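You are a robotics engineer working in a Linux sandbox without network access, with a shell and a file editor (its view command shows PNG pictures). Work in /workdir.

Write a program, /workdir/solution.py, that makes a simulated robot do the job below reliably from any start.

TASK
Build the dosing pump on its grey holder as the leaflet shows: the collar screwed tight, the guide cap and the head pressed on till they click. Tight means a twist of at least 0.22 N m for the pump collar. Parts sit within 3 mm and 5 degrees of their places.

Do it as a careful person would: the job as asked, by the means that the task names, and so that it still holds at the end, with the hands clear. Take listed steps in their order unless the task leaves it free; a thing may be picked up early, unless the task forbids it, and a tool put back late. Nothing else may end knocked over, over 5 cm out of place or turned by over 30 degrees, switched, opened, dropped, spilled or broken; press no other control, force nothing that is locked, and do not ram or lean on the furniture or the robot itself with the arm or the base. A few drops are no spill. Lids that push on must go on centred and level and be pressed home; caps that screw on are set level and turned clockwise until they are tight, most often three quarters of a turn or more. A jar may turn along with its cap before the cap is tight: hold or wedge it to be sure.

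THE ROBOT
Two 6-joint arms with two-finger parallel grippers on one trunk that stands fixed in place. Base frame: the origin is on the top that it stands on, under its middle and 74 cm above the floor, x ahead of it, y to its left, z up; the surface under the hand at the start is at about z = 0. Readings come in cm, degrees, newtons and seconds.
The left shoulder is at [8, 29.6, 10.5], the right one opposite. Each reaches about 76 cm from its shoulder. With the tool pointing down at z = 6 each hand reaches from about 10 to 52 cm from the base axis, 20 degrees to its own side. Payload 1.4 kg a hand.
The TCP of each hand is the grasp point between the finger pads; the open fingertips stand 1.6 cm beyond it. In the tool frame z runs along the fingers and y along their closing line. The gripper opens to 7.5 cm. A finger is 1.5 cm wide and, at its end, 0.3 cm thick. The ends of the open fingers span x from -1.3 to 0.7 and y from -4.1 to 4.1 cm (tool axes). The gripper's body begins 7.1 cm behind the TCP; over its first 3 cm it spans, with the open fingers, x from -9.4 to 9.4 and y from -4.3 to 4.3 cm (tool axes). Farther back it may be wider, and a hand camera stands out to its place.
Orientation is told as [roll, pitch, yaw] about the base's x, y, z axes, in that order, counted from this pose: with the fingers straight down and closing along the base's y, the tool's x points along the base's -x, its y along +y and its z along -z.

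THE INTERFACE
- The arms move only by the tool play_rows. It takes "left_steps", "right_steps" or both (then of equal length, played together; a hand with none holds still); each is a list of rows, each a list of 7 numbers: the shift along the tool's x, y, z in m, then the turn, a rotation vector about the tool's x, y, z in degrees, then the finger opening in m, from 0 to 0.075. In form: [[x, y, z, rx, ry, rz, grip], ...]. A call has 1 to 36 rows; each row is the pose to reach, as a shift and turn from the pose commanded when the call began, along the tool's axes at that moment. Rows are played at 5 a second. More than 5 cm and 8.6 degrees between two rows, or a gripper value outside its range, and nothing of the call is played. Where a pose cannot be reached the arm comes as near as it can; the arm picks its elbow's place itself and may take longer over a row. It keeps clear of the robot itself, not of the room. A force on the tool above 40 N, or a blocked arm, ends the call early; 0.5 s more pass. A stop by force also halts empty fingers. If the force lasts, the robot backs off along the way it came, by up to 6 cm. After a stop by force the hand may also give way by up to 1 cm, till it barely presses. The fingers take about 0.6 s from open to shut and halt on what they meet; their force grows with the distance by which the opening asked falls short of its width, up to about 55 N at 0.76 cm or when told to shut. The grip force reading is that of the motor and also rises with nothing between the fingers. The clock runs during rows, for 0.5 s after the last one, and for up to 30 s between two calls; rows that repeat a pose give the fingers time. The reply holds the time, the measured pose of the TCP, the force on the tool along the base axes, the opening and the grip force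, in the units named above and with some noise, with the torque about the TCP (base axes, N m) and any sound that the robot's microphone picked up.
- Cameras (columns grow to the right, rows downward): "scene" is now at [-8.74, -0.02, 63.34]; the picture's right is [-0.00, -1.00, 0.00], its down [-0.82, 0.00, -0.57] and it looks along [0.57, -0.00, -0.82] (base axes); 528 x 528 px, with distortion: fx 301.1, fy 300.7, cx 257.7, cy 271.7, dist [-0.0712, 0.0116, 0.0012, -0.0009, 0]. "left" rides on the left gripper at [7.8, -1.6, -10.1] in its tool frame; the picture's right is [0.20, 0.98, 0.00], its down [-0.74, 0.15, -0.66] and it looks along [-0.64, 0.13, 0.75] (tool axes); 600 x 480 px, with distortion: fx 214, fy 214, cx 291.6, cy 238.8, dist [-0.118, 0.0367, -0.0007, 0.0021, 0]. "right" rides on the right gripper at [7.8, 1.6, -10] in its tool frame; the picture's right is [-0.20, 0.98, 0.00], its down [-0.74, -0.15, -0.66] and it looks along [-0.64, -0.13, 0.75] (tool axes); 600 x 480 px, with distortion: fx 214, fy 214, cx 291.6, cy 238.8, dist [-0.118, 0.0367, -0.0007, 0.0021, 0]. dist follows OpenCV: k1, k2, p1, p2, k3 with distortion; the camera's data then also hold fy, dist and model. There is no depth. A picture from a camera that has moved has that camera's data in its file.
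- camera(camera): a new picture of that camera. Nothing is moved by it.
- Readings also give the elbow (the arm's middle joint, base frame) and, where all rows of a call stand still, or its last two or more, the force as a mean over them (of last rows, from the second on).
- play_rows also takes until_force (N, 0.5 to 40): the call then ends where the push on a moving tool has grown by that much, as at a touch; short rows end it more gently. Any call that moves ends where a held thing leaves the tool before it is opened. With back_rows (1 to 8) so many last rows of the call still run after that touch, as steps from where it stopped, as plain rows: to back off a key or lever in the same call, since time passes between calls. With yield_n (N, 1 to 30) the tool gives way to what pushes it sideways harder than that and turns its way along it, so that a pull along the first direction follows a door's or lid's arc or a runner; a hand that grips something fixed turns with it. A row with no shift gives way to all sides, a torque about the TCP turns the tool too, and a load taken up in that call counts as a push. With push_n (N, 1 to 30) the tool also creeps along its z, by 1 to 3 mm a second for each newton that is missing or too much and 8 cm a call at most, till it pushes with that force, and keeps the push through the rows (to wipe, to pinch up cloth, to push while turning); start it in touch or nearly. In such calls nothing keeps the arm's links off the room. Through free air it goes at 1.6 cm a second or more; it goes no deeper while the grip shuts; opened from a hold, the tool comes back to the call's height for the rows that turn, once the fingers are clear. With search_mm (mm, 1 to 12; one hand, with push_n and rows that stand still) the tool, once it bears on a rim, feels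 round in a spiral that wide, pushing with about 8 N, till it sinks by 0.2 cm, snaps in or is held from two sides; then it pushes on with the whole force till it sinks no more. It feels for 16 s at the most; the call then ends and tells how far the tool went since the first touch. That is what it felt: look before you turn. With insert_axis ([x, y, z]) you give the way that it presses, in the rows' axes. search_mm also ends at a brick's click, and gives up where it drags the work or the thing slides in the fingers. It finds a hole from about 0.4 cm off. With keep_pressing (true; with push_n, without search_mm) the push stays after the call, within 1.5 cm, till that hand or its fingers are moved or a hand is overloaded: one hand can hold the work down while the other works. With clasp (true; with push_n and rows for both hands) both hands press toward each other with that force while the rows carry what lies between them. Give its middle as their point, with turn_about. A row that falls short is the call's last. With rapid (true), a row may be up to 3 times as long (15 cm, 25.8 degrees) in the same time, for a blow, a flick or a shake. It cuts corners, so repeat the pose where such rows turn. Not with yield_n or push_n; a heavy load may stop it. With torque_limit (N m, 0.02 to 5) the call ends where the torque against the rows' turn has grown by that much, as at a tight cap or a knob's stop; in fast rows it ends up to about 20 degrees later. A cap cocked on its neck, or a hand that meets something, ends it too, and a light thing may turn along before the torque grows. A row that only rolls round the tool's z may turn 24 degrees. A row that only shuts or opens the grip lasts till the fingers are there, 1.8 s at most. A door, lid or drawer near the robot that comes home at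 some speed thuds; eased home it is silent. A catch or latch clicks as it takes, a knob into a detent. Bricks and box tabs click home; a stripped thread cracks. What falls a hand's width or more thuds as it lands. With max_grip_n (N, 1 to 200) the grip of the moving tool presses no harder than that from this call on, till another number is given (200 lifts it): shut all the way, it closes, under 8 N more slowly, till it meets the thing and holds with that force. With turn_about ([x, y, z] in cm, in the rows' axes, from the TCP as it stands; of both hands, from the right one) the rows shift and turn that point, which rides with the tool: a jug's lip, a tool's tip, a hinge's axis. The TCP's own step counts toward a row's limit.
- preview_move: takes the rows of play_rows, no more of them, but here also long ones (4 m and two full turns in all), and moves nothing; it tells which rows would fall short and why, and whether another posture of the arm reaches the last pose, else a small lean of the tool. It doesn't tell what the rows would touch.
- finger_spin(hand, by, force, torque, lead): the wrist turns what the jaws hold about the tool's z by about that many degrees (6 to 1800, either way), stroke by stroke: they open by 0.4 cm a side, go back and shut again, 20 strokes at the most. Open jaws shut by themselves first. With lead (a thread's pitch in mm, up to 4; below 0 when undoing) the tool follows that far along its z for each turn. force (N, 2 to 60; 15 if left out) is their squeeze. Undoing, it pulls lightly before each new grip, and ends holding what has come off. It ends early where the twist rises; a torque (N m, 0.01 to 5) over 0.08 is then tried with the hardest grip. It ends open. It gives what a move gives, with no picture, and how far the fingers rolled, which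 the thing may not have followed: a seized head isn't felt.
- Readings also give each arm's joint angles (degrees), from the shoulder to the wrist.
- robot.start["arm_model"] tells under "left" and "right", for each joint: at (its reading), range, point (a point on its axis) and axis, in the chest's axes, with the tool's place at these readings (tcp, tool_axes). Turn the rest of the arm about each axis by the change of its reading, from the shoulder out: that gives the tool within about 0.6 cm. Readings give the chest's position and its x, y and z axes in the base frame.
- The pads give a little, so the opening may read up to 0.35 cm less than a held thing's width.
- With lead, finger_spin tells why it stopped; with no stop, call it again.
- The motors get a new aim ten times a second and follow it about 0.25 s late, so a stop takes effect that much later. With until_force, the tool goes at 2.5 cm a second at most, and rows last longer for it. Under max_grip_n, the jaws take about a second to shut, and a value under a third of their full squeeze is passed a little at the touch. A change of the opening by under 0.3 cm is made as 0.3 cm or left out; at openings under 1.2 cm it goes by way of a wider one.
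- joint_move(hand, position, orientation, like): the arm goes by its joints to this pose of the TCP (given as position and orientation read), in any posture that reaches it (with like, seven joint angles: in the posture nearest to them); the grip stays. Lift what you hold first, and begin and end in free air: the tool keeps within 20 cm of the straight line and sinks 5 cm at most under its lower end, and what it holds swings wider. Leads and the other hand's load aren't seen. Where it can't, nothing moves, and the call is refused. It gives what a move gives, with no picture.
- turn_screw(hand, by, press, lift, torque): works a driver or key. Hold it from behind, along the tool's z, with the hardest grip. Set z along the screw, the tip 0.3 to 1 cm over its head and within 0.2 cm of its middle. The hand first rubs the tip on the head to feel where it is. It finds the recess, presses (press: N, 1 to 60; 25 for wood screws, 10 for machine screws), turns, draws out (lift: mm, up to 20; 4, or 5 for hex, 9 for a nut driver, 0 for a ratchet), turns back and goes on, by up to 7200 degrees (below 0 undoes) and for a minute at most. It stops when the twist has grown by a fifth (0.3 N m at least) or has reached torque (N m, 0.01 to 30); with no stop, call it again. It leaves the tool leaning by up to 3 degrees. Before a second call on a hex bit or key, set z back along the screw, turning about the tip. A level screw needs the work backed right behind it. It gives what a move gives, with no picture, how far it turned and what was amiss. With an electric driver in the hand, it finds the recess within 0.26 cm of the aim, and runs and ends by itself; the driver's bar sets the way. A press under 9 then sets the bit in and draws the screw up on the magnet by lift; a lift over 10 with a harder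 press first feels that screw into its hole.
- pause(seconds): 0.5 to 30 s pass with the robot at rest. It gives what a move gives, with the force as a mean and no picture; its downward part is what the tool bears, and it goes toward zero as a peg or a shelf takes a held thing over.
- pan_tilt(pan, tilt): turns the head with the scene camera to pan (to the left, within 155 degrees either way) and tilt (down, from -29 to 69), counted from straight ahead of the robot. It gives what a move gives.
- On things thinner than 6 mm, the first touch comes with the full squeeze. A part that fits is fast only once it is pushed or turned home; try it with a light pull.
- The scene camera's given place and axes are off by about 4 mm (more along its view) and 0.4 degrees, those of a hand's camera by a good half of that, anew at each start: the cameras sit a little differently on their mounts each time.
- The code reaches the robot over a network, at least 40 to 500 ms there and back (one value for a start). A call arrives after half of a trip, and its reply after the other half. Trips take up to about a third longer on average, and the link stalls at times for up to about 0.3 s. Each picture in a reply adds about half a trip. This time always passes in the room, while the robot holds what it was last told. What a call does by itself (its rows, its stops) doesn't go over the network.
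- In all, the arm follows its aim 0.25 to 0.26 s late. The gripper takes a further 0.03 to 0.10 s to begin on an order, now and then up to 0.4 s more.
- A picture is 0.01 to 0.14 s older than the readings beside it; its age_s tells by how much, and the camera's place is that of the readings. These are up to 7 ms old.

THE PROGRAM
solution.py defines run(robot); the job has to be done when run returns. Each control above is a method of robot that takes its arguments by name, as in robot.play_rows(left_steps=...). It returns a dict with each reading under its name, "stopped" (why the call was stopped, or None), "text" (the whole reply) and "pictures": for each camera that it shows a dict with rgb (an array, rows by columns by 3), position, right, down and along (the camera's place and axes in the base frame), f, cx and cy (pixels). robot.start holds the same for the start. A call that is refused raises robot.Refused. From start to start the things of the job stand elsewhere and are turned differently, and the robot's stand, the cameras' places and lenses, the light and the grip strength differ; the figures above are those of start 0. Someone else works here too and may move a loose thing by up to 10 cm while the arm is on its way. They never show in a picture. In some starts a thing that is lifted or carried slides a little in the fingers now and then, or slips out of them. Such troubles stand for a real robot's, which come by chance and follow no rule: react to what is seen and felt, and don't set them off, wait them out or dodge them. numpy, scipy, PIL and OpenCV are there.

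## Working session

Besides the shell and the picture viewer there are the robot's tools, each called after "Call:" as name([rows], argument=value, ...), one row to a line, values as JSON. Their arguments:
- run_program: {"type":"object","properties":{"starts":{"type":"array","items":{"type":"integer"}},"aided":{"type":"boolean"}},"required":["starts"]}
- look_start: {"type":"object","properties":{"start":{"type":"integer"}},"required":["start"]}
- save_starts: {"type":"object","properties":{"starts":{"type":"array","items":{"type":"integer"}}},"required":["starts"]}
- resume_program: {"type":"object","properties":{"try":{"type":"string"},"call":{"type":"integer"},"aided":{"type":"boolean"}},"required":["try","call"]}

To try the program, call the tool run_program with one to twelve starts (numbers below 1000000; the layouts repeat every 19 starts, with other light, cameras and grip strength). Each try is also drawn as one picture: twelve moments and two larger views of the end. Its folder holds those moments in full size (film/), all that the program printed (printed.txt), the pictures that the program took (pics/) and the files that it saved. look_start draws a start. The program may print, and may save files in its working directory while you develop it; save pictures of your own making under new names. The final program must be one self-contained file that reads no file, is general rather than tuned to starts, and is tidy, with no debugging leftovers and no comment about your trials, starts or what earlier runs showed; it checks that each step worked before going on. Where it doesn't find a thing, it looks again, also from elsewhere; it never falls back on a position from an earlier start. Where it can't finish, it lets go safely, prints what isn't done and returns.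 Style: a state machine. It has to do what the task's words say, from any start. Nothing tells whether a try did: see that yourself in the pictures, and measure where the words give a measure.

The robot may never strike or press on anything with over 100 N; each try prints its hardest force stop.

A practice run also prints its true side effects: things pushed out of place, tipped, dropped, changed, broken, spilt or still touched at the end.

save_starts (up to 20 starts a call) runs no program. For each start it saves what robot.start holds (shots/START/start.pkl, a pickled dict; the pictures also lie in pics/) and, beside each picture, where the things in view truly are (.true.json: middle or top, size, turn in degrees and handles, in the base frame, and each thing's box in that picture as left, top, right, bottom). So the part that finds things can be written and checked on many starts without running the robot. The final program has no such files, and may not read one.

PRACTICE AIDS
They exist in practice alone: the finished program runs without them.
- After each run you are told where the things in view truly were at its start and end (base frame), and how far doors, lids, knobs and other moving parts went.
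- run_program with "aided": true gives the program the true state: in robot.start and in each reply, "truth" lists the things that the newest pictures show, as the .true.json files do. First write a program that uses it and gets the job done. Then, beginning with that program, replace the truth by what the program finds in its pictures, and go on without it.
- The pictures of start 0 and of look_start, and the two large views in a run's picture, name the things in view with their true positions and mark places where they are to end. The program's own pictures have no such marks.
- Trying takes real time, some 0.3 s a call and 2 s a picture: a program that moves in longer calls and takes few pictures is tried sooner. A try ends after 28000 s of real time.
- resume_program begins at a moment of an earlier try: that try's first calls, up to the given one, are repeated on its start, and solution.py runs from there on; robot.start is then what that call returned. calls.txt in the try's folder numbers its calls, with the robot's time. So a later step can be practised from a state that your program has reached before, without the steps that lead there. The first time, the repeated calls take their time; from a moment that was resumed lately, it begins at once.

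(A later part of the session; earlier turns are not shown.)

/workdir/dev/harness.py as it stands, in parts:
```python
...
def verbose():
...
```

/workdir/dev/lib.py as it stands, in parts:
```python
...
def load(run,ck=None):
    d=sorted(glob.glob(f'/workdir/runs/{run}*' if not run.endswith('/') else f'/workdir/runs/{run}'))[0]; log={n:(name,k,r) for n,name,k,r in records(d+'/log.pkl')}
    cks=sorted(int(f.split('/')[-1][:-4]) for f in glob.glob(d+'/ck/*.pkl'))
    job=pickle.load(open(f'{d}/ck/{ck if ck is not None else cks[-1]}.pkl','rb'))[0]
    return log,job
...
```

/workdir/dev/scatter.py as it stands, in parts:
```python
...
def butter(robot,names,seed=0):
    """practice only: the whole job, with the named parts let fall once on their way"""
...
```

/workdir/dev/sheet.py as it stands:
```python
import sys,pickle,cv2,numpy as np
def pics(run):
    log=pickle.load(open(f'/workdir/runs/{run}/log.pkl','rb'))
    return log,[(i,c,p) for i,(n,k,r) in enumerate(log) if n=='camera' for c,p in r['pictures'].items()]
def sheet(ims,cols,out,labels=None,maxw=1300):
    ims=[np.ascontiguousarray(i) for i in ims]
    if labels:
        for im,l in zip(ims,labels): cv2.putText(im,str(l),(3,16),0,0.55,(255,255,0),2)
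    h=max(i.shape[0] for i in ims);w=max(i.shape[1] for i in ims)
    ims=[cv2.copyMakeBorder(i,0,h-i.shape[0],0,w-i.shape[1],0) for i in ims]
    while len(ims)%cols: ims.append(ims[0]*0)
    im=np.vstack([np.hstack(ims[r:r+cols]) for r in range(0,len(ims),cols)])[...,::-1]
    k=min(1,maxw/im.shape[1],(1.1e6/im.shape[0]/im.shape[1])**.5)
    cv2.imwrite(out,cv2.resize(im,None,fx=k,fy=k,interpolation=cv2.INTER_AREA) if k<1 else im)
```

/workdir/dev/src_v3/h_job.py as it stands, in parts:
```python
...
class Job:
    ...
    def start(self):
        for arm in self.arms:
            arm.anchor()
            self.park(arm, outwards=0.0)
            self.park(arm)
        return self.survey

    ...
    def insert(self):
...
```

```bash
cd /workdir/dev; python rep.py 040 | cut -c1-190
```

```text
040_start80
   0 gask 90 o0.62 6x 89/97>74/78 d0.01 z8.03 t1.0 T1/8.2 a2   l-59/22|-0.07 -0.05 7.88 0.5 0.76 0 z 8.0, 8.4
  69 barr 83 o3.52 10x 86/73>88/79 d0.03 z1.75 t0.2 T1/1.8 a0   l0/22|-0.01 0.05 1.77 0.2 0.89 0 z 1.8, 10.2
 129 ball 60 o1.47 5x 50/0>70/0 d0.04 z10.00 t1.1 T5/10.0 a0   l90/22
 164 cage 10 o2.86 5x 58/88>41/57 d0.05 z9.28 t0.2 T0/9.3 a1   l-0/22|cage: it is not where it was seen|l-45/32
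 203 spri 53 o2.57 6x 75/92>69/100 d0.13 z8.61 t0.6 T2/8.7 a1   l0/22
 241 pist 86 o1.3 6x 88/97>88/50 d0.08 z7.98 t0.4 T1/8.0 a1   l1/22|0. 0. 7.77 0.7 0.95 2 z 7.8, 15.5
 278 coll 96 o5.57 9x 91/68>84/84 d0.01 z7.62 t0.3 T0/7.7 a2  twist 0.48 free 0.07 r0/22|-0.01 0.03 7.61 0.5 0.94 0 z 7.7, 9.8|-0.01 0.02 6.78 0.3 0.96 0 z 6.9, 9.0
 397 cap 85 o4.09 9x 89/63>81/57 d0.07 z9.20 t0.2 T0/9.3 a1 -13.0  r0/22| snap']
|-0.03 0.08 9.2 0.1 0.80 0 z 9.3, 11.3
 456 head 74 o3.85 9x 89/84>91/88 d0.00 z13.84 t0.5 T1/14.0 a2 -22.0  r0/22|r45/22| snap']
|0.03 -0.01 13.85 1.3 0.89 0 z 14.0, 16.9
040_start81
   0 gask 86 o0.49 4x 85/98>75/75 d0.05 z8.01 t0.4 T1/8.1 a3   l-62/22|-0.03 0.12 7.84 1.1 0.71 0 z 8.0, 8.4
  60 barr 69 o3.49 10x 89/65>94/68 d0.02 z1.71 t0.2 T1/1.8 a0   l0/22|0.05 -0.08 1.73 1.4 0.84 0 z 1.8, 10.2
 112 ball 60 o1.47 6x 56/0>67/0 d0.05 z10.04 t0.6 T7/10.1 a0   l0/22
 154 cage 88 o2.89 7x 56/80>48/50 d0.05 z9.46 t1.3 T2/9.5 a0   l1/22
 196 spri 51 o2.53 6x 73/83>43/45 d0.12 z8.64 t0.6 T1/8.7 a0   r-0/22
 233 pist 93 o1.29 7x 89/88>75/33 d0.01 z8.07 t0.4 T2/8.0 a0   r-46/22|-0. 0.01 7.59 0.9 0.90 0 z 7.8, 15.4
 277 coll 09 o5.62 7x 55/62>75/81 d0.04 z7.67 t0.3 T2/7.7 a2  twist 0.46 free 0.07 r-0/22|collar: it is not where it was seen|l1/22|-0.01 0.06 7.54 1.6 0.96 0 z 7.7, 9.8|-0.01 0.05 6.72 1.3 
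 377 cap 85 o4.05 10x 74/55>83/33 d0.05 z9.13 t0.2 T0/9.3 a2 -13.0  r0/22| snap']
|-0.04 0.04 9.09 1.0 0.84 0 z 9.3, 11.3
 434 head 71 o3.85 7x 68/82>66/62 d0.06 z13.74 t0.5 T0/13.9 a1 -22.0  r-76/22| snap']
|-0.05 0.1 13.72 0.7 0.82 0 z 14.0, 16.9
040_start82
   0 gask 88 o0.53 8x 88/100>75/74 d0.11 z7.94 t0.6 T2/8.0 a3   l18/22|-0.05 -0.02 7.88 0.8 0.75 0 z 8.0, 8.4
  73 barr 81 o3.46 6x 86/76>90/73 d0.04 z1.75 t0.1 T1/1.8 a0   l1/22|-0.05 -0.06 1.76 0.5 0.91 0 z 1.8, 10.2
 110 ball 60 o1.47 5x 30/0>30/0 d0.07 z10.03 t0.9 T5/10.2 a0   l0/22
 147 cage 00 o2.9 4x 62/79>33/50 d0.05 z9.49 t1.5 T1/9.5 a0   l-1/22
 177 spri 51 o2.59 5x 51/82>56/21 d0.25 z8.87 t0.3 T1/8.9 a0   r0/22
 210 pist 88 o1.29 5x 95/88>100/100 d0.06 z8.08 t0.3 T1/8.0 a0   r0/22|-0. 0. 7.65 0.9 0.95 0 z 7.8, 15.4
 242 coll 93 o5.63 9x 86/60>88/82 d0.12 z7.70 t0.4 T0/7.7 a2  twist 0.48 free 0.08 r-46/22|-0.06 0.05 7.6 0.5 0.95 0 z 7.7, 9.8|-0.04 0.06 6.78 0.3 0.95 0 z 6.9, 9.0
 353 cap 85 o4.09 11x 94/69>89/67 d0.04 z9.18 t0.2 T0/9.3 a1 -13.0  r-0/22| snap']
|-0.05 0.01 9.18 0.1 0.85 0 z 9.3, 11.3
 420 head 00 o3.85 11x 86/89>88/78 d0.05 z13.78 t0.2 T1/13.9 a1 -16.0  l1/27|head: it is not where it was seen|r-46/22| snap']
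|-0.06 0.04 13.77 0.4 0.86 1 z 13.9, 16.9
040_start83
   0 gask 91 o0.61 4x 91/100>73/75 d0.03 z7.94 t0.5 T2/8.0 a4   l3/22|[42 play_rows] None ['right hand out of reach, approached as far as th|-0.01 0.01 7.9 0.4 0.77 0 z 8.0, 8.4
  61 barr 88 o3.5 7x 92/54>94/83 d0.02 z1.87 t0.4 T1/1.8 a0   r0/22|-0.02 -0.11 1.81 0.4 0.85 0 z 1.8, 10.2
 101 ball 60 o1.48 5x 30/0>40/0 d0.04 z9.88 t1.1 T4/10.0 a0   l-0/17
 137 cage 90 o2.89 8x 54/91>33/75 d0.04 z9.34 t0.4 T1/9.4 a0   l0/22
 185 spri 51 o2.55 7x 59/83>79/67 d0.08 z8.65 t0.5 T2/8.7 a0   r0/22
 229 pist 88 o1.29 7x 90/94>100/0 d0.05 z8.02 t0.5 T1/8.0 a0   l-0/22|0. 0.01 7.79 0.9 1.00 1 z 7.8, 15.4
 272 coll 00 o5.57 9x 94/79>86/82 d0.03 z7.61 t0.3 T0/7.7 a2  twist 0.44 free 0.06 r-46/22|0.01 0. 7.62 0.4 0.95 0 z 7.7, 9.8|0.01 0.03 6.8 0.4 0.95 0 z 6.9, 9.0
 375 cap 88 o4.1 9x 93/86>85/71 d0.07 z9.21 t0.4 T0/9.3 a2 -13.0  r-1/17| snap']
|0.03 0.08 9.21 0.3 0.80 0 z 9.3, 11.3
 429 head 81 o3.84 10x 71/88>73/76 d0.05 z13.89 t0.5 T1/13.9 a2 -22.0  r0/22|r-15/22| snap']
|0.07 0.09 13.85 0.9 0.82 0 z 14.0, 16.9
040_start84
   0 gask 73 o0.62 5x 92/100>74/73 d0.02 z8.01 t0.5 T1/8.0 a2   l-62/22|0.04 0.07 7.98 0.4 0.81 0 z 8.0, 8.4
  62 barr 68 o3.48 6x 90/82>85/71 d0.02 z1.86 t0.3 T1/1.8 a1   l-46/22|-0.09 0.02 1.86 0.3 0.88 0 z 1.8, 10.2
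 100 ball 60 o1.48 5x 11/0>11/0 d0.05 z9.87 t1.0 T7/9.9 a1   l0/22
 135 cage 93 o2.9 9x 43/72>33/33 d0.07 z9.52 t0.2 T1/9.5 a0   l-0/22
 181 spri 57 o2.53 5x 55/48>69/43 d0.08 z8.74 t0.4 T2/8.7 a1   r-1/22
 215 pist 82 o1.3 5x 92/100>94/29 d0.05 z8.04 t0.3 T1/7.9 a0   l-0/22|-0. 0. 7.9 0.6 0.95 2 z 7.8, 15.5
 247 coll 93 o5.6 7x 91/65>81/74 d0.04 z7.68 t0.3 T0/7.7 a2  twist 0.53 free 0.07 r-0/22|-0.02 0.05 7.68 0.3 0.96 0 z 7.7, 9.8|-0.05 0.06 6.88 0.4 0.91 0 z 6.9, 9.0
 347 cap 78 o4.09 10x 79/67>76/36 d0.03 z9.30 t0.1 T0/9.3 a1 -13.0  r0/22| snap']
|0.01 0.04 9.25 0.5 0.81 0 z 9.3, 11.3
 408 head 77 o3.88 8x 79/74>79/76 d0.02 z13.95 t0.4 T1/13.9 a1 -22.0  r-0/22|r45/22| snap']
|0.03 -0. 13.94 0.6 0.87 1 z 13.9, 16.9
040_start85
   0 gask 90 o0.64 5x 93/97>58/63 d0.03 z7.98 t2.9 T3/8.1 a2   l-59/22|-0.09 -0.04 7.88 0.4 0.64 0 z 8.0, 8.4
  65 barr 77 o3.5 8x 84/62>89/65 d0.03 z1.70 t0.1 T0/1.8 a0   l1/22|-0.05 0.03 1.82 0.5 0.82 0 z 1.8, 10.2
 108 ball 60 o1.46 4x 80/0>80/0 d0.01 z9.94 t0.8 T9/9.9 a0   r0/17
 139 cage 00 o2.86 8x 80/78>75/33 d0.07 z9.42 t0.5 T1/9.4 a0   l1/22|cage: it is not where it was seen|r-0/22
 193 spri 57 o2.55 7x 68/89>91/77 d0.04 z8.53 t0.2 T3/8.9 a0   r-0/22
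 233 pist 93 o1.29 5x 92/94>100/0 d0.05 z8.13 t0.6 T2/8.0 a0   r-0/22|-0.01 0.01 7.73 1.0 1.00 0 z 7.8, 15.4
 265 coll 87 o5.63 8x 78/71>85/70 d0.13 z7.67 t0.5 T0/7.7 a4  twist 0.42 free 0.07 r0/22|-0.09 0.04 7.66 0.4 0.89 0 z 7.7, 9.8|-0.1 0.05 6.83 0.5 0.92 0 z 6.9, 9.0
 363 cap 80 o4.06 11x 82/87>76/45 d0.06 z9.22 t0.4 T0/9.3 a2 -13.0  r-0/22| snap']
|-0.04 0.07 9.19 0.8 0.80 0 z 9.3, 11.3
 429 head 85 o3.86 8x 82/75>76/79 d0.05 z13.89 t0.4 T0/14.0 a1 -22.0  r-0/22|r76/22| snap']
|-0.07 0.09 13.86 0.1 0.89 0 z 14.0, 16.9
040_start86
   0 gask 85 o0.62 5x 91/94>68/79 d0.04 z8.08 t1.4 T1/8.2 a2   l-59/22|-0.03 -0.07 7.95 0.1 0.76 0 z 8.0, 8.4
  65 barr 69 o3.52 8x 86/75>93/81 d0.09 z1.81 t0.3 T1/1.8 a1   l0/22|-0.08 0.08 1.87 0.4 0.89 0 z 1.8, 10.2
 111 ball 60 o1.5 6x 55/0>55/0 d0.03 z9.89 t0.5 T2/10.1 a0   l31/22
 148 cage 95 o2.85 5x 60/80>25/44 d0.11 z9.37 t0.3 T1/9.3 a0   l-0/22
 181 spri 52 o2.55 8x 82/83>77/78 d0.28 z8.87 t0.4 T1/8.8 a3   r-61/22
 235 pist 93 o1.3 6x 93/77>76/0 d0.05 z8.11 t0.5 T1/7.9 a0   r-0/22|0. 0.01 7.93 1.6 1.00 2 z 7.8, 15.5
 271 coll 97 o5.6 7x 76/61>77/77 d0.03 z7.69 t0.2 T0/7.7 a2  twist 0.48 free 0.09 r-1/22|0. 0.04 7.71 0.1 0.97 0 z 7.7, 9.8|0.02 0.02 6.88 0.1 0.95 0 z 6.9, 9.0
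 367 cap 77 o4.1 10x 46/77>43/53 d0.06 z9.25 t0.3 T0/9.3 a2 -13.0  l1/22| snap']
|-0.03 0.07 9.26 0.2 0.84 0 z 9.3, 11.3
 431 head 80 o3.85 11x 64/81>55/72 d0.06 z13.98 t0.4 T0/14.0 a1 -19.0  r-30/27| snap']
|0.04 0.09 13.94 0.4 0.77 0 z 14.0, 16.9
040_start87
   0 gask 82 o0.63 5x 92/100>65/73 d0.03 z8.08 t0.6 T1/8.2 a2   l-48/22|-0.04 0.12 7.94 0.4 0.74 0 z 8.0, 8.4
  62 barr 78 o3.49 6x 70/63>87/78 d0.05 z1.77 t0.2 T0/1.8 a0   l1/27|-0.01 0. 1.84 0.7 0.83 0 z 1.8, 10.2
  99 ball 60 o1.48 4x 33/0>38/0 d0.06 z9.85 t1.4 T7/9.9 a0   r-0/22
 130 cage 76 o2.9 8x 70/64>42/38 d0.07 z9.37 t0.5 T1/9.4 a0   l-45/17
 175 spri 45 o2.56 9x 81/77>59/8 d0.10 z8.47 t0.7 T1/8.7 a0   l1/22
 220 pist 90 o1.3 6x 84/81>86/33 d0.09 z7.98 t0.5 T2/7.9 a0   l1/27|-0.01 0.01 7.84 1.4 0.94 1 z 7.8, 15.5
 258 coll 87 o5.56 6x 85/61>80/85 d0.11 z7.70 t0.2 T0/7.7 a2  twist 0.46 free 0.10 r0/22|-0.09 0.12 7.7 1.0 0.94 0 z 7.7, 9.8|-0.1 0.12 6.9 0.7 0.90 0 z 6.9, 9.0
 359 cap 80 o4.1 7x 91/67>86/54 d0.07 z9.24 t0.0 T0/9.3 a2 -13.0  r-46/22| snap']
|-0.11 0.06 9.24 0.6 0.79 0 z 9.3, 11.3
 407 head 83 o3.85 8x 66/76>68/85 d0.09 z14.00 t0.2 T1/13.9 a2 -19.0  r45/22|r-61/22| snap']
|-0.1 0.04 13.98 1.2 0.75 1 z 13.9, 16.9
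```

```bash
cd /workdir; cat > solution.py <<'E'
import sys
sys.path.insert(0,'/workdir/dev')
from scatter import *
def run(robot):
    seed=int(abs(robot.start['left_position'][0])*100)
    verbose(); butter(robot,[['barrel','cap','head','ball'],['piston','collar','head','cage','spring']][seed%2],seed=seed)
E
rm -rf runs/00* runs/01*; du -sh runs
```

```text
21G	runs
```

Call:
run_program(starts=[88,89,90,91,92,93], aided=true)

```text
start 88: the program ran to its end; ended at 527 s after 297 calls; force stops 0; side effects: none; picture: runs/041_start88/film.png
truly, at the start (base frame, cm): gasket middle [39.2, 12.5, 1.9], turned -89.0 degrees; pump barrel middle [45.9, 5.1, 4.2], turned -89.0 degrees; valve ball middle [35.3, 18.7, 0.8], turned 119.0 degrees; ball cage middle [23.8, 16.8, 0.9], turned 52.0 degrees; pump spring middle [38.5, -27.8, 1.5], turned -11.0 degrees; piston middle [43.5, -0.9, 3.8], turned 108.0 degrees; pump collar middle [20.9, 1.7, 1.1], turned 108.0 degrees; guide cap middle [43.2, -9.2, 1.0], turned -148.0 degrees; pump head middle [31.3, -19.1, 1.5], turned -90.0 degrees; blue dish soap bottle middle [41.0, 35.0, 6.9], turned -83.0 degrees; green screw cap middle [30.5, 36.0, 1.8], turned -90.0 degrees; blue nozzle middle [27.5, 42.0, 0.9], turned -90.0 degrees; yellow nozzle middle [28.5, 48.0, 0.9], turned -90.0 degrees; leaflet middle [61.6, -3.7, 13.3], turned -89.0 degrees; green dust cover middle [27.5, 55.0, 1.3], turned -90.0 degrees; leaflet middle [61.9, 59.0, 13.3], turned -90.0 degrees
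truly, at the end (base frame, cm): gasket middle [33.0, 0.0, 8.2], turned -53.0 degrees; pump barrel middle [33.1, 0.0, 6.0], turned -141.0 degrees; pump spring middle [36.4, -12.0, 1.3], turned -14.0 degrees; piston middle [43.5, -0.9, 3.8], turned 108.0 degrees; pump collar middle [20.9, 1.7, 1.1], turned 108.0 degrees; guide cap middle [43.2, -9.2, 1.0], turned -148.0 degrees; pump head middle [31.3, -19.1, 1.5], turned -90.0 degrees; green screw cap middle [30.5, 36.0, 1.8], turned -90.0 degrees; blue nozzle middle [27.5, 42.0, 0.9], turned -90.0 degrees; blue dish soap bottle middle [41.0, 35.0, 6.9], turned -83.0 degrees; yellow nozzle middle [28.5, 48.0, 0.9], turned -90.0 degrees; green dust cover middle [27.5, 55.0, 1.3], turned -90.0 degrees
barrel: it is not where it was seen
cage: LET FALL true [26.7, 13.9, 0.9] tilt 0 z [0.0, 1.8]
cage: it is not in the barrel
spring: LET FALL true [36.4, -12.0, 1.3] tilt 90 z [-0.5, 3.2]
spring: it is not in the barrel
spring: it is not where it was seen
spring: it is not in the barrel
spring: it is not where it was seen
spring: it is not in the barrel
spring: it is not where it was seen
spring: it is not in the barrel
Not done: spring, piston, collar, cap, head
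END
find_spring

start 89: the program ran to its end; ended at 755 s after 381 calls; force stops 0; side effects: none; picture: runs/041_start89/film.png
truly, at the start (base frame, cm): gasket middle [37.9, 12.2, 1.9], turned -93.0 degrees; pump barrel middle [46.2, 2.4, 4.2], turned 59.0 degrees; valve ball middle [32.2, 19.6, 0.8], turned 72.0 degrees; ball cage middle [32.0, 21.9, 0.9], turned -100.0 degrees; pump spring middle [23.0, -3.6, 1.5], turned 20.0 degrees; piston middle [39.6, -26.2, 3.8], turned -4.0 degrees; pump collar middle [43.6, -11.4, 1.1], turned 6.0 degrees; guide cap middle [32.1, -27.6, 1.0], turned 7.0 degrees; pump head middle [27.3, -17.3, 1.5], turned -35.0 degrees; blue dish soap bottle middle [41.0, 35.0, 6.9], turned -83.0 degrees; green screw cap middle [30.5, 36.0, 1.8], turned -90.0 degrees; blue nozzle middle [27.5, 42.0, 0.9], turned -90.0 degrees; yellow nozzle middle [28.5, 48.0, 0.9], turned -90.0 degrees; leaflet middle [61.9, -4.0, 13.3], turned -90.0 degrees; green dust cover middle [27.5, 55.0, 1.3], turned -90.0 degrees; leaflet middle [61.9, 59.0, 13.3], turned -90.0 degrees
truly, at the end (base frame, cm): gasket middle [33.0, 0.0, 8.2], turned -58.0 degrees; pump barrel middle [33.0, 0.0, 6.0], turned 46.0 degrees; pump spring middle [33.1, -0.1, 7.2], turned 30.0 degrees; piston middle [46.6, -24.1, 1.2], turned -89.0 degrees; pump collar middle [43.6, -11.4, 1.1], turned 6.0 degrees; guide cap middle [32.1, -27.6, 1.0], turned 7.0 degrees; pump head middle [27.3, -17.3, 1.5], turned -35.0 degrees; green screw cap middle [30.5, 36.0, 1.8], turned -90.0 degrees; blue nozzle middle [27.5, 42.0, 0.9], turned -90.0 degrees; blue dish soap bottle middle [41.0, 35.0, 6.9], turned -83.0 degrees; yellow nozzle middle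 [28.5, 48.0, 0.9], turned -90.0 degrees; green dust cover middle [27.5, 55.0, 1.3], turned -90.0 degrees
cage: LET FALL true [26.5, 20.8, 0.9] tilt 180 z [0.0, 1.8]
cage: it is not in the barrel
spring: LET FALL true [24.0, -2.5, 1.5] tilt 0 z [0.0, 3.0]
spring: it is not in the barrel
piston: LET FALL true [46.6, -24.1, 1.2] tilt 97 z [-1.2, 3.6]
piston: the right hand cannot reach [ 40. -22.  27.]
piston: it is not on the pump
piston: it is not where it was seen
piston: it is not on the pump
piston: it is not where it was seen
piston: it is not on the pump
piston: it is nowhere to be seen
Not done: piston, collar, cap, head
END
recover_piston

start 90: the program ran to its end; ended at 455 s after 331 calls; force stops 0; side effects: none; picture: runs/041_start90/film.png
truly, at the start (base frame, cm): gasket middle [38.5, 12.3, 1.9], turned -92.0 degrees; pump barrel middle [26.8, 5.5, 4.2], turned -115.0 degrees; valve ball middle [23.1, 17.5, 0.8], turned 39.0 degrees; ball cage middle [35.0, 29.9, 0.9], turned 49.0 degrees; pump spring middle [46.8, 3.8, 1.5], turned 10.0 degrees; piston middle [41.4, -12.2, 3.8], turned 167.0 degrees; pump collar middle [35.8, -20.6, 1.1], turned -178.0 degrees; guide cap middle [29.8, -28.5, 1.0], turned 85.0 degrees; pump head middle [18.7, 2.6, 1.5], turned 90.0 degrees; green screw cap middle [30.5, 36.0, 1.8], turned -90.0 degrees; blue dish soap bottle middle [41.0, 35.0, 6.9], turned -83.0 degrees; blue nozzle middle [27.5, 42.0, 0.9], turned -90.0 degrees; yellow nozzle middle [28.5, 48.0, 0.9], turned -90.0 degrees; green dust cover middle [27.5, 55.0, 1.3], turned -90.0 degrees; leaflet middle [61.7, -4.8, 13.3], turned -90.0 degrees; leaflet middle [61.9, 59.0, 13.3], turned -90.0 degrees
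truly, at the end (base frame, cm): gasket middle [33.1, -0.1, 8.2], turned -48.0 degrees; pump barrel middle [33.0, -0.1, 6.0], turned -111.0 degrees; ball cage middle [30.8, 24.3, 0.9], turned 19.0 degrees; pump spring middle [46.8, 3.8, 1.5], turned 10.0 degrees; piston middle [41.4, -12.2, 3.8], turned 167.0 degrees; pump collar middle [35.8, -20.6, 1.1], turned -178.0 degrees; guide cap middle [29.8, -28.5, 1.0], turned 85.0 degrees; pump head middle [18.7, 2.6, 1.5], turned 90.0 degrees; green screw cap middle [30.5, 36.0, 1.8], turned -90.0 degrees; blue nozzle middle [27.5, 42.0, 0.9], turned -90.0 degrees; blue dish soap bottle middle [41.0, 35.0, 6.9], turned -83.0 degrees; yellow nozzle middle [28.5, 48.0, 0.9], turned -90.0 degrees; green dust cover middle [27.5, 55.0, 1.3], turned -90.0 degrees
cage: it is not where it was seen
cage: LET FALL true [34.7, 8.1, 1.4] tilt 24 z [-0.3, 3.0]
cage: it is not in the barrel
cage: it does not go down
cage: it does not go down
cage: it does not go down
cage: it does not go down
cage: it does not go down
Not done: cage, spring, piston, collar, cap, head
END
recover_cage

start 91: the program ran to its end; ended at 755 s after 385 calls; force stops 0; side effects: none; picture: runs/041_start91/film.png
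truly, at the start (base frame, cm): gasket middle [38.7, 12.5, 1.9], turned -90.0 degrees; pump barrel middle [53.0, 22.6, 4.2], turned 79.0 degrees; valve ball middle [43.9, 8.5, 0.8], turned 46.0 degrees; ball cage middle [48.2, 16.5, 0.9], turned 178.0 degrees; pump spring middle [43.0, -3.4, 1.5], turned 57.0 degrees; piston middle [40.3, -20.9, 3.8], turned 167.0 degrees; pump collar middle [22.1, 10.0, 1.1], turned 170.0 degrees; guide cap middle [17.4, -16.1, 1.0], turned -116.0 degrees; pump head middle [33.9, -9.8, 1.5], turned 82.0 degrees; blue dish soap bottle middle [41.0, 35.0, 6.9], turned -83.0 degrees; green screw cap middle [30.5, 36.0, 1.8], turned -90.0 degrees; blue nozzle middle [27.5, 42.0, 0.9], turned -90.0 degrees; leaflet middle [60.4, -8.4, 13.3], turned -92.0 degrees; yellow nozzle middle [28.5, 48.0, 0.9], turned -90.0 degrees; green dust cover middle [27.5, 55.0, 1.3], turned -90.0 degrees; leaflet middle [61.9, 59.0, 13.3], turned -90.0 degrees
truly, at the end (base frame, cm): gasket middle [33.0, 0.0, 8.2], turned -56.0 degrees; pump barrel middle [33.0, 0.0, 6.0], turned 39.0 degrees; piston middle [47.1, -17.8, 1.2], turned 120.0 degrees; pump collar middle [22.1, 10.0, 1.1], turned 170.0 degrees; guide cap middle [17.4, -16.1, 1.0], turned -116.0 degrees; pump head middle [33.9, -9.8, 1.5], turned 82.0 degrees; green screw cap middle [30.5, 36.0, 1.8], turned -90.0 degrees; blue nozzle middle [27.5, 42.0, 0.9], turned -90.0 degrees; blue dish soap bottle middle [41.0, 35.0, 6.9], turned -83.0 degrees; yellow nozzle middle [28.5, 48.0, 0.9], turned -90.0 degrees
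cage: LET FALL true [44.2, 9.8, 0.9] tilt 0 z [0.0, 1.8]
cage: it is not in the barrel
spring: LET FALL true [44.0, -2.5, 1.5] tilt 0 z [0.0, 3.0]
spring: it is not in the barrel
piston: LET FALL true [47.1, -17.8, 1.2] tilt 97 z [-1.4, 3.7]
piston: it is not on the pump
piston: it is nowhere to be seen
piston: it is not on the pump
piston: the fingers have not got it
piston: it is not on the pump
piston: the fingers have not got it
piston: it is not on the pump
Not done: piston, collar, cap, head
END
find_piston

start 92: the program ran to its end; ended at 773 s after 496 calls; force stops 0; side effects: none; picture: runs/041_start92/film.png
truly, at the start (base frame, cm): gasket middle [38.4, 7.7, 1.9], turned -99.0 degrees; pump barrel middle [36.4, 17.4, 4.2], turned 133.0 degrees; valve ball middle [48.0, 10.4, 0.8], turned -3.0 degrees; ball cage middle [46.8, 5.9, 0.9], turned 26.0 degrees; pump spring middle [42.6, -14.5, 1.5], turned -153.0 degrees; piston middle [24.3, -13.1, 3.8], turned -72.0 degrees; pump collar middle [27.5, -29.6, 1.1], turned 115.0 degrees; guide cap middle [17.7, -1.8, 1.0], turned -90.0 degrees; pump head middle [8.7, -8.7, 1.5], turned 148.0 degrees; blue dish soap bottle middle [41.0, 30.0, 6.9], turned -83.0 degrees; green screw cap middle [30.5, 31.0, 1.8], turned -90.0 degrees; blue nozzle middle [27.5, 37.0, 0.9], turned -90.0 degrees; yellow nozzle middle [28.5, 43.0, 0.9], turned -90.0 degrees; green dust cover middle [27.5, 50.0, 1.3], turned -90.0 degrees; leaflet middle [62.8, -9.2, 13.3], turned -91.0 degrees; leaflet middle [61.9, 54.0, 13.3], turned -90.0 degrees
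truly, at the end (base frame, cm): gasket middle [33.0, -4.9, 8.2], turned -122.0 degrees; pump barrel middle [33.0, -4.9, 6.0], turned 99.0 degrees; pump spring middle [33.3, -4.7, 10.9], turned -165.0 degrees; piston middle [24.3, -13.1, 3.8], turned -72.0 degrees; pump collar middle [27.5, -29.6, 1.1], turned 115.0 degrees; guide cap middle [17.7, -1.8, 1.0], turned -90.0 degrees; pump head middle [8.7, -8.7, 1.5], turned 148.0 degrees; blue nozzle middle [27.5, 37.0, 0.9], turned -90.0 degrees; green screw cap middle [30.5, 31.0, 1.8], turned -90.0 degrees; yellow nozzle middle [28.5, 43.0, 0.9], turned -90.0 degrees; blue dish soap bottle middle [41.0, 30.0, 6.9], turned -83.0 degrees; green dust cover middle [27.5, 50.0, 1.3], turned -90.0 degrees; green dish soap bottle middle [42.0, 70.0, 6.9], turned -99.0 degrees
cage: LET FALL true [49.5, 1.8, 0.9] tilt 180 z [0.0, 1.8]
cage: the left hand cannot reach [47.  6. 21.]
cage: it is not in the barrel
cage: it does not go down
cage: it does not go down
cage: it does not go down
spring: LET FALL true [47.6, -11.6, 1.3] tilt 90 z [-0.1, 2.8]
spring: it is not in the barrel
spring: it does not go down
spring: it does not go down
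spring: it does not go down
spring: it does not go down
spring: it does not go down
spring: it is caught on the barrel's rim
END
centre_spring

start 93: the program ran to its end; ended at 669 s after 354 calls; force stops 0; side effects: none; picture: runs/041_start93/film.png
truly, at the start (base frame, cm): gasket middle [39.0, 12.2, 1.9], turned -92.0 degrees; pump barrel middle [14.3, 3.1, 4.2], turned 169.0 degrees; valve ball middle [49.2, -15.0, 0.8], turned 17.0 degrees; ball cage middle [43.9, -8.0, 0.9], turned -88.0 degrees; pump spring middle [22.2, -1.3, 1.5], turned -27.0 degrees; piston middle [49.5, 8.3, 3.8], turned -174.0 degrees; pump collar middle [42.0, -16.4, 1.1], turned -35.0 degrees; guide cap middle [43.4, 3.2, 1.0], turned -155.0 degrees; pump head middle [27.4, -15.2, 1.5], turned 112.0 degrees; blue dish soap bottle middle [41.0, 35.0, 6.9], turned -83.0 degrees; green screw cap middle [30.5, 36.0, 1.8], turned -90.0 degrees; blue nozzle middle [27.5, 42.0, 0.9], turned -90.0 degrees; yellow nozzle middle [28.5, 48.0, 0.9], turned -90.0 degrees; leaflet middle [63.1, -5.6, 13.3], turned -90.0 degrees; green dust cover middle [27.5, 55.0, 1.3], turned -90.0 degrees; leaflet middle [61.9, 59.0, 13.3], turned -90.0 degrees
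truly, at the end (base frame, cm): gasket middle [33.0, 0.1, 8.2], turned -50.0 degrees; pump barrel middle [33.0, 0.0, 6.0], turned -166.0 degrees; piston middle [42.7, -12.1, 1.2], turned 99.0 degrees; pump collar middle [42.0, -16.6, 1.1], turned -34.0 degrees; guide cap middle [43.4, 3.2, 1.0], turned -155.0 degrees; pump head middle [27.4, -15.2, 1.5], turned 112.0 degrees; green screw cap middle [30.5, 36.0, 1.8], turned -90.0 degrees; blue nozzle middle [27.5, 42.0, 0.9], turned -90.0 degrees; blue dish soap bottle middle [41.0, 35.0, 6.9], turned -83.0 degrees; yellow nozzle middle [28.5, 48.0, 0.9], turned -90.0 degrees; green dust cover middle [27.5, 55.0, 1.3], turned -90.0 degrees
cage: LET FALL true [42.7, -5.7, 0.9] tilt 0 z [0.0, 1.8]
cage: the right hand cannot reach [41. -5. 21.]
cage: it is not in the barrel
spring: LET FALL true [22.8, 0.1, 1.5] tilt 0 z [0.0, 3.0]
spring: it is not in the barrel
piston: LET FALL true [42.7, -12.1, 1.2] tilt 97 z [-1.3, 3.6]
piston: the left hand cannot reach [49.  7. 25.]
piston: it is not on the pump
piston: it is not where it was seen
piston: it is not on the pump
piston: it is nowhere to be seen
piston: it is not on the pump
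piston: it is not where it was seen
Not done: piston, collar, cap, head
END
recover_piston
```

```bash
cd /workdir; for s in 89 91 93; do echo "#### $s"; sed -n '/piston: LET FALL/,$p' runs/041_start$s/out.txt | grep -v 'slide err\|^  held\|recover_\|check_\|find_\|scan 1\|built\|anchor\|not on the pump' | cut -c1-150; done
```

```text
#### 89
piston: LET FALL true [46.6, -24.1, 1.2] tilt 97 z [-1.2, 3.6]
  grip (3.5,) 3.5 0.0
piston: the right hand cannot reach [ 40. -22.  27.]
== 305 t=545.7 cpu=117/359 look_around_piston
  scan 9 cap(32,-28) head(25,-16) coll(44,-11) pist(40,42)
== 324 t=580.0 cpu=210/416 inspect_piston
piston: it is not where it was seen
== 334 t=636.2 cpu=216/416 look_around_piston
  scan 9 cap(32,-28) head(25,-16) coll(44,-11) pist(47,-24)
== 353 t=669.2 cpu=306/443 inspect_piston
piston: it is not where it was seen
== 362 t=721.4 cpu=311/443 look_around_piston
  scan 9 cap(32,-28) head(25,-16) coll(44,-11)
piston: it is nowhere to be seen
Not done: piston, collar, cap, head
#### 91
piston: LET FALL true [47.1, -17.8, 1.2] tilt 97 z [-1.4, 3.7]
  grip (3.5,) 3.5 0.0
== 282 t=471.7 cpu=93/333 look_around_piston
  scan 9 cap(18,-16) head(34,-12) coll(22,10)
piston: it is nowhere to be seen
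== 308 t=551.9 cpu=182/403 look_around_piston
  scan 9 cap(18,-16) head(34,-12) coll(22,10) pist(44,-17)
== 327 t=585.3 cpu=270/424 inspect_piston
  stance [ 42.76 -21.2    0.74] t80 y-142 true [47.1, -17.8, 1.2] tilt 97 z [-1.4, 3.7]
== 329 t=618.6 cpu=271/424 approach_piston
  grasp right [37.94 22.    3.5   0.    0.  ] radial 14
== 330 t=622.1 cpu=271/424 pick_piston
  part [ 46.35 -18.42   0.46] t78 sup 0.58 toolerr [-0.53 -0.43  4.15] true [47.1, -17.8, 1.2] tilt 97 z [-1.4, 3.7]
  part [ 46.   -18.58   0.89] t79 sup 0.57 toolerr [ 0.5  -0.02  1.76] true [47.1, -17.8, 1.2] tilt 97 z [-1.4, 3.7]
  part [ 45.87 -18.7    1.06] t79 sup 0.59 toolerr [0.09 0.01 0.37] true [47.1, -17.8, 1.2] tilt 97 z [-1.4, 3.7]
  part [ 45.85 -18.7    1.08] t77 sup 0.58 toolerr [-0.16  0.05 -0.16] true [47.1, -17.8, 1.2] tilt 97 z [-1.4, 3.7]
  grip (0, 25) 0.0 9.7
piston: the fingers have not got it
  grip (3.5,) 3.5 0.1
== 347 t=653.2 cpu=277/427 look_around_piston
  scan 9 cap(18,-16) head(34,-12) coll(22,10) pist(45,-17)
== 366 t=687.4 cpu=370/479 inspect_piston
  stance [ 42.79 -21.12   0.8 ] t79 y-143 true [47.1, -17.8, 1.2] tilt 97 z [-1.4, 3.7]
== 368 t=720.6 cpu=371/479 approach_piston
  grasp right [37.26 22.    3.5   0.    0.  ] radial 14
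== 369 t=724.2 cpu=371/479 pick_piston
  part [ 46.27 -18.53   0.6 ] t79 sup 0.62 toolerr [-0.3  -0.32  4.11] true [47.1, -17.8, 1.2] tilt 97 z [-1.4, 3.7]
  part [ 46.01 -18.63   0.89] t79 sup 0.62 toolerr [ 0.26 -0.07  1.74] true [47.1, -17.8, 1.2] tilt 97 z [-1.4, 3.7]
  part [ 45.91 -18.71   1.02] t78 sup 0.57 toolerr [ 0.06 -0.01  0.64] true [47.1, -17.8, 1.2] tilt 97 z [-1.4, 3.7]
  part [ 45.87 -18.75   1.09] t78 sup 0.63 toolerr [ 0.03  0.02 -0.16] true [47.1, -17.8, 1.2] tilt 97 z [-1.4, 3.7]
  grip (0, 25) 0.1 0.1
piston: the fingers have not got it
  grip (3.5,) 3.5 0.1
Not done: piston, collar, cap, head
#### 93
piston: LET FALL true [42.7, -12.1, 1.2] tilt 97 z [-1.3, 3.6]
  grip (3.5,) 3.5 0.0
piston: the left hand cannot reach [49.  7. 25.]
== 277 t=437.0 cpu=88/341 look_around_piston
  scan 9 cap(44,3) head(29,-18) coll(43,-17) pist(44,-12)
== 296 t=468.6 cpu=172/410 inspect_piston
piston: it is not where it was seen
== 306 t=523.8 cpu=177/410 look_around_piston
  scan 9 cap(44,3) head(29,-18) coll(43,-17)
piston: it is nowhere to be seen
== 332 t=600.9 cpu=267/437 look_around_piston
  scan 9 cap(44,3) head(29,-18) coll(43,-17) pist(41,42)
== 351 t=631.4 cpu=355/460 inspect_piston
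piston: it is not where it was seen
Not done: piston, collar, cap, head
```

```bash
cd /workdir/dev; cat > /tmp/w.py <<'E'
from lib import *
ims=[]
for run,ns in (('041_start89',(355,)),('041_start91',(329,331)),('041_start93',(298,))):
    log,job=load(run+'/',0)
    for n in ns:
        n=next(m for m in range(n-1,n+3) if log[m][0]=='camera')
        ims.append(np.ascontiguousarray(log[n][2]['pictures'][log[n][1]['camera']]['rgb'][::-1,::-1]))
sheet(ims,2,'/workdir/view/a.png')
E
PYTHONPATH=.:$PYTHONPATH python /tmp/w.py
```

```text
(no output)
```

View /workdir/view/a.png

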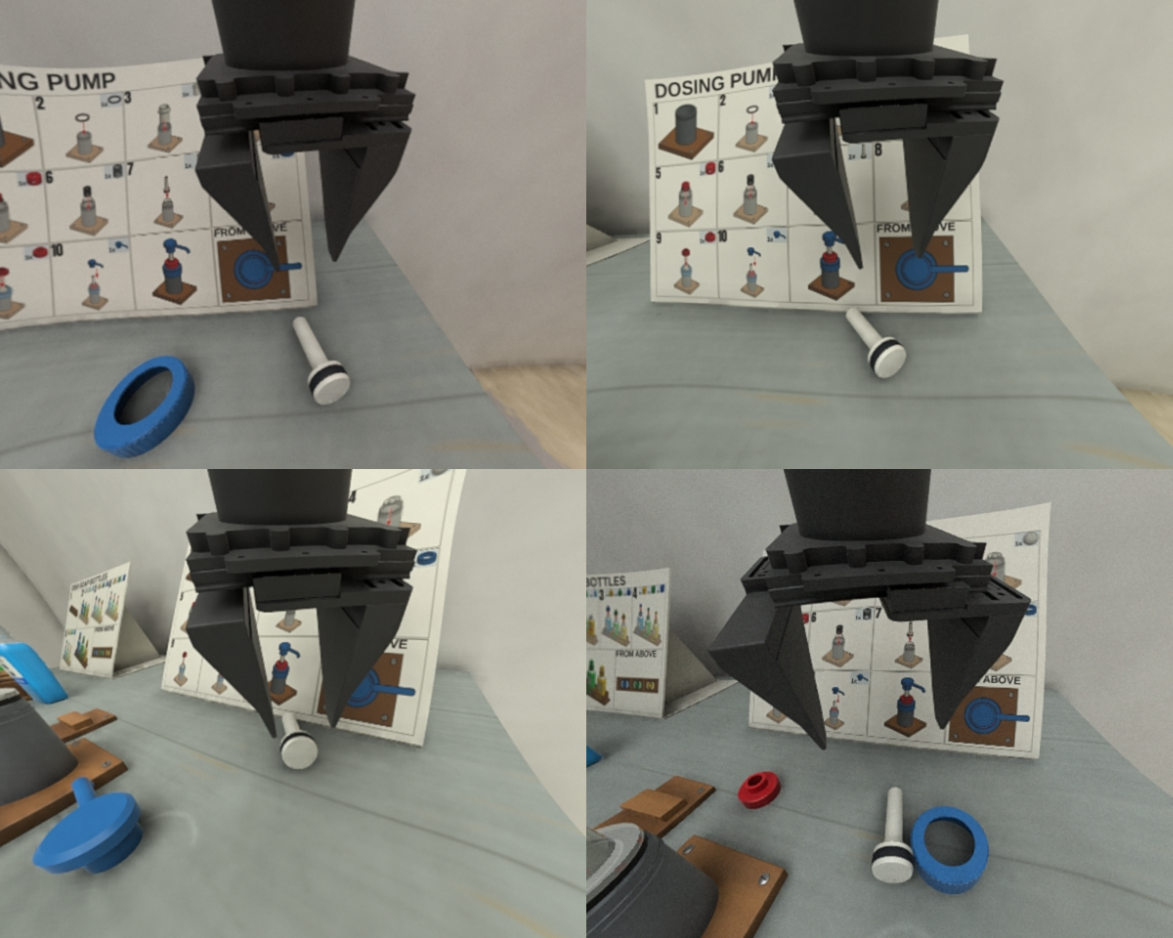

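```bash
cd /workdir; for s in 90 92; do echo "#### $s"; sed -n '/cage: LET FALL/,$p' runs/041_start$s/out.txt | grep -v 'slide err\|nudge\|recover_\|check_\|find_\|built\|anchor\|not on the pump\|^== ' | sed 's/F \[[^]]*\]//; s/yaw -\?[0-9]* //' | cut -c1-165 | head -34; done
```

```text
#### 90
cage: LET FALL true [34.7, 8.1, 1.4] tilt 24 z [-0.3, 3.0]
  grip (5.15,) 5.19 0.1
  inside ball
cage: it is not in the barrel
  scan 1 cap(30,-29) head(18,-0) coll(36,-21) pist(41,-13) spri(46,4) cage(35,7)
  grasp left [-98.85  27.     5.15   0.     0.  ] radial -38
  part [34.44  7.79 -0.  ] t0 sup 0.64 toolerr [ 0.82 -0.86  4.65] true [34.7, 8.1, 1.4] tilt 24 z [-0.3, 3.0]
  part [34.45  7.81 -0.  ] t0 sup 0.56 toolerr [-0.06 -0.19  1.86] true [34.7, 8.1, 1.4] tilt 24 z [-0.3, 3.0]
  part [34.45  7.8  -0.  ] t0 sup 0.38 toolerr [-0.06 -0.14  0.72] true [34.7, 8.1, 1.4] tilt 24 z [-0.3, 3.0]
  part [34.46  7.8  -0.  ] t0 sup 0.13 toolerr [-0.    0.17 -0.12] true [34.7, 8.1, 1.4] tilt 24 z [-0.3, 3.0]
  grip (0, 15) 2.92 15.9
  held [-0.1   0.22 13.06] tilt 20.8 sup [0.49 0.56] in [0.53 0.01 1.74] o 2.92  true [33.1, 0.0, 13.8] tilt 25 z [12.1, 15.4]
  held [-0.14  0.13 11.14] tilt 2.0 sup [0.69 0.85] in [0.57 0.01 1.75] o 2.92  true [32.9, 0.1, 12.0] tilt 5 z [10.9, 13.1]
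  held [-0.09  0.16 10.45] tilt 3.6 sup [0.65 0.93] in [ 0.67 -0.01  1.72] o 2.92  true [33.0, 0.1, 11.3] tilt 3 z [10.3, 12.3]
  held [-0.13  0.06 10.44] tilt 0.4 sup [0.62 0.93] in [ 0.67 -0.01  1.72] o 2.92  true [32.9, 0.0, 11.3] tilt 1 z [10.4, 12.3]
  held [-0.01 -0.05 10.57] tilt 0.4 sup [0.62 0.92] in [ 0.67 -0.01  1.73] o 2.92  true [33.0, -0.1, 11.5] tilt 1 z [10.5, 12.4]
  held [ 0.1  -0.18 10.22] tilt 0.5 sup [0.67 0.92] in [ 0.67 -0.01  1.74] o 2.92  true [33.1, -0.2, 11.1] tilt 1 z [10.2, 12.1]
  held [ 0.4  -0.59 10.21] tilt 2.2 sup [0.68 0.93] in [ 0.67 -0.01  1.74] o 2.92  true [33.4, -0.6, 11.1] tilt 2 z [10.1, 12.1]
  held [ 0.44 -0.62 10.22] tilt 3.8 sup [0.58 0.87] in [0.61 0.01 1.77] o 2.92  true [33.4, -0.6, 11.1] tilt 2 z [10.1, 12.1]
cage: it does not go down
  held [-0.14 -0.01 12.44] tilt 1.3 sup [0.74 0.93] in [0.63 0.01 1.76] o 2.92  true [32.9, -0.1, 13.3] tilt 2 z [12.3, 14.3]
  held [ 0.06  0.17 11.26] tilt 0.4 sup [0.7  0.87] in [0.64 0.01 1.77] o 2.92  true [33.1, 0.1, 12.1] tilt 1 z [11.2, 13.0]
  held [ 0.08  0.21 10.32] tilt 0.2 sup [0.65 0.93] in [0.64 0.01 1.76] o 2.92  true [33.1, 0.2, 11.2] tilt 0 z [10.3, 12.1]
  held [ 0.02  0.07 10.39] tilt 0.4 sup [0.73 0.92] in [0.63 0.01 1.74] o 2.92  true [33.0, 0.0, 11.3] tilt 0 z [10.3, 12.2]
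  held [-0.21 -0.04 10.28] tilt 0.7 sup [0.69 0.93] in [0.65 0.01 1.75] o 2.92  true [32.8, -0.1, 11.2] tilt 1 z [10.3, 12.1]
  held [-0.06 -0.02 10.41] tilt 0.6 sup [0.7  0.92] in [0.64 0.01 1.75] o 2.92  true [33.0, -0.1, 11.3] tilt 1 z [10.4, 12.2]
  held [-0.06 -0.   10.4 ] tilt 0.6 sup [0.7  0.93] in [0.64 0.01 1.73] o 2.92  true [33.0, -0.1, 11.3] tilt 1 z [10.3, 12.2]
  held [ 0.    0.03 10.19] tilt 0.4 sup [0.69 0.93] in [0.64 0.01 1.74] o 2.92  true [33.0, 0.0, 11.1] tilt 1 z [10.2, 12.0]
  held [ 0.4  -0.38 10.19] tilt 1.8 sup [0.69 0.92] in [0.65 0.01 1.75] o 2.92  true [33.4, -0.4, 11.1] tilt 2 z [10.1, 12.0]
  held [ 0.43 -0.41 10.19] tilt 2.1 sup [0.71 0.92] in [0.65 0.01 1.75] o 2.92  true [33.4, -0.5, 11.1] tilt 2 z [10.1, 12.1]
cage: it does not go down
  held [-0.25 -0.05 12.48] tilt 0.3 sup [0.68 0.88] in [0.61 0.01 1.76] o 2.92  true [32.8, -0.1, 13.3] tilt 1 z [12.4, 14.2]
  held [-0.13  0.12 10.94] tilt 1.0 sup [0.59 0.93] in [0.63 0.01 1.76] o 2.92  true [32.9, 0.0, 11.8] tilt 2 z [10.8, 12.8]
  held [ 0.01  0.29 10.19] tilt 0.6 sup [0.6  0.93] in [0.64 0.01 1.77] o 2.92  true [33.1, 0.2, 11.1] tilt 1 z [10.1, 12.0]
#### 92
cage: LET FALL true [49.5, 1.8, 0.9] tilt 180 z [0.0, 1.8]
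  grip (5.15,) 5.13 0.0
cage: the left hand cannot reach [47.  6. 21.]
  inside ball
cage: it is not in the barrel
  scan 1 cap(18,-2) head(11,-10) coll(27,-30) pist(24,-13) spri(42,-14) cage(49,2)
  grasp right [36.18 22.    5.15  0.    0.  ] radial 36
  part [49.5   1.33 -0.  ] t0 sup 0.91 toolerr [0.06 0.31 4.85] true [49.5, 1.8, 0.9] tilt 180 z [0.0, 1.8]
  part [49.49  1.34 -0.  ] t0 sup 0.85 toolerr [-0.1   0.06  1.76] true [49.5, 1.8, 0.9] tilt 180 z [0.0, 1.8]
  part [49.48  1.35 -0.01] t0 sup 0.89 toolerr [-0.02  0.03  0.64] true [49.5, 1.8, 0.9] tilt 180 z [0.0, 1.8]
  part [49.48  1.35 -0.01] t0 sup 0.75 toolerr [-0.02 -0.03 -0.06] true [49.5, 1.8, 0.9] tilt 180 z [0.0, 1.8]
  grip (0, 15) 2.81 15.8
  held [-0.24 -0.19 12.35] tilt 1.5 sup [0.85 0.68] in [ 0.63 -0.01  2.59] o 2.81  true [32.9, -5.3, 13.4] tilt 179 z [12.5, 14.3]
  held [-0.04  0.08 11.36] tilt 0.7 sup [0.8 0.7] in [ 0.64 -0.02  2.59] o 2.81  true [33.1, -5.1, 12.4] tilt 179 z [11.4, 13.3]
  held [-0.01 -0.03 10.55] tilt 0.3 sup [0.77 0.67] in [ 0.64 -0.01  2.59] o 2.81  true [33.2, -5.2, 11.5] tilt 179 z [10.6, 12.5]
  held [ 0.01 -0.05 10.09] tilt 1.0 sup [0.88 0.65] in [ 0.65 -0.02  2.6 ] o 2.81  true [33.2, -5.2, 11.1] tilt 179 z [10.2, 12.0]
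  held [ 0.04 -0.04 10.13] tilt 0.9 sup [0.81 0.6 ] in [ 0.64 -0.02  2.59] o 2.81  true [33.2, -5.2, 11.1] tilt 178 z [10.1, 12.1]
  held [ 0.11  0.01 10.12] tilt 1.0 sup [0.83 0.53] in [ 0.65 -0.02  2.6 ] o 2.81  true [33.3, -5.1, 11.1] tilt 177 z [10.1, 12.1]
cage: it does not go down
  held [-0.09 -0.08 12.42] tilt 0.8 sup [0.85 0.68] in [ 0.65 -0.01  2.59] o 2.81  true [33.1, -5.3, 13.4] tilt 179 z [12.5, 14.4]
  held [ 0.08  0.01 11.35] tilt 0.3 sup [0.84 0.7 ] in [ 0.65 -0.01  2.59] o 2.81  true [33.3, -5.1, 12.4] tilt 178 z [11.4, 13.3]
  held [ 0.05 -0.01 10.58] tilt 0.3 sup [0.77 0.76] in [ 0.65 -0.01  2.59] o 2.81  true [33.2, -5.2, 11.6] tilt 178 z [10.6, 12.5]
  held [ 0.05 -0.01 10.09] tilt 0.6 sup [0.75 0.7 ] in [ 0.66 -0.02  2.59] o 2.81  true [33.2, -5.1, 11.1] tilt 178 z [10.2, 12.1]
  held [ 0.08 -0.01 10.1 ] tilt 0.8 sup [0.85 0.68] in [ 0.66 -0.02  2.59] o 2.81  true [33.3, -5.1, 11.1] tilt 177 z [10.1, 12.1]
  held [ 0.13  0.03 10.09] tilt 0.8 sup [0.83 0.58] in [ 0.66 -0.02  2.58] o 2.81  true [33.3, -5.1, 11.1] tilt 177 z [10.1, 12.1]
cage: it does not go down
  held [-0.01  0.04 12.69] tilt 0.4 sup [0.84 0.64] in [ 0.65 -0.01  2.59] o 2.81  true [33.2, -5.1, 13.7] tilt 178 z [12.8, 14.7]
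  held [ 0.04  0.04 11.35] tilt 0.1 sup [0.8  0.75] in [ 0.65 -0.01  2.59] o 2.81  true [33.2, -5.1, 12.4] tilt 178 z [11.4, 13.3]
  held [ 0.04 -0.02 10.45] tilt 0.2 sup [0.78 0.7 ] in [ 0.65 -0.01  2.58] o 2.81  true [33.2, -5.2, 11.5] tilt 178 z [10.5, 12.4]
  held [ 0.04 -0.03 10.08] tilt 0.8 sup [0.75 0.7 ] in [ 0.66 -0.02  2.58] o 2.81  true [33.3, -5.1, 11.1] tilt 179 z [10.1, 12.0]
  held [ 0.11  0.   10.08] tilt 0.8 sup [0.85 0.63] in [ 0.67 -0.02  2.58] o 2.81  true [33.3, -5.1, 11.1] tilt 177 z [10.1, 12.1]
  held [ 0.16  0.06 10.08] tilt 0.9 sup [0.83 0.56] in [ 0.67 -0.02  2.57] o 2.81  true [33.4, -5.0, 11.1] tilt 177 z [10.1, 12.1]
cage: it does not go down
  held [-0.02 -0.03 12.65] tilt 0.2 sup [0.84 0.57] in [ 0.67 -0.01  2.56] o 2.81  true [33.2, -5.2, 13.7] tilt 178 z [12.7, 14.7]
```

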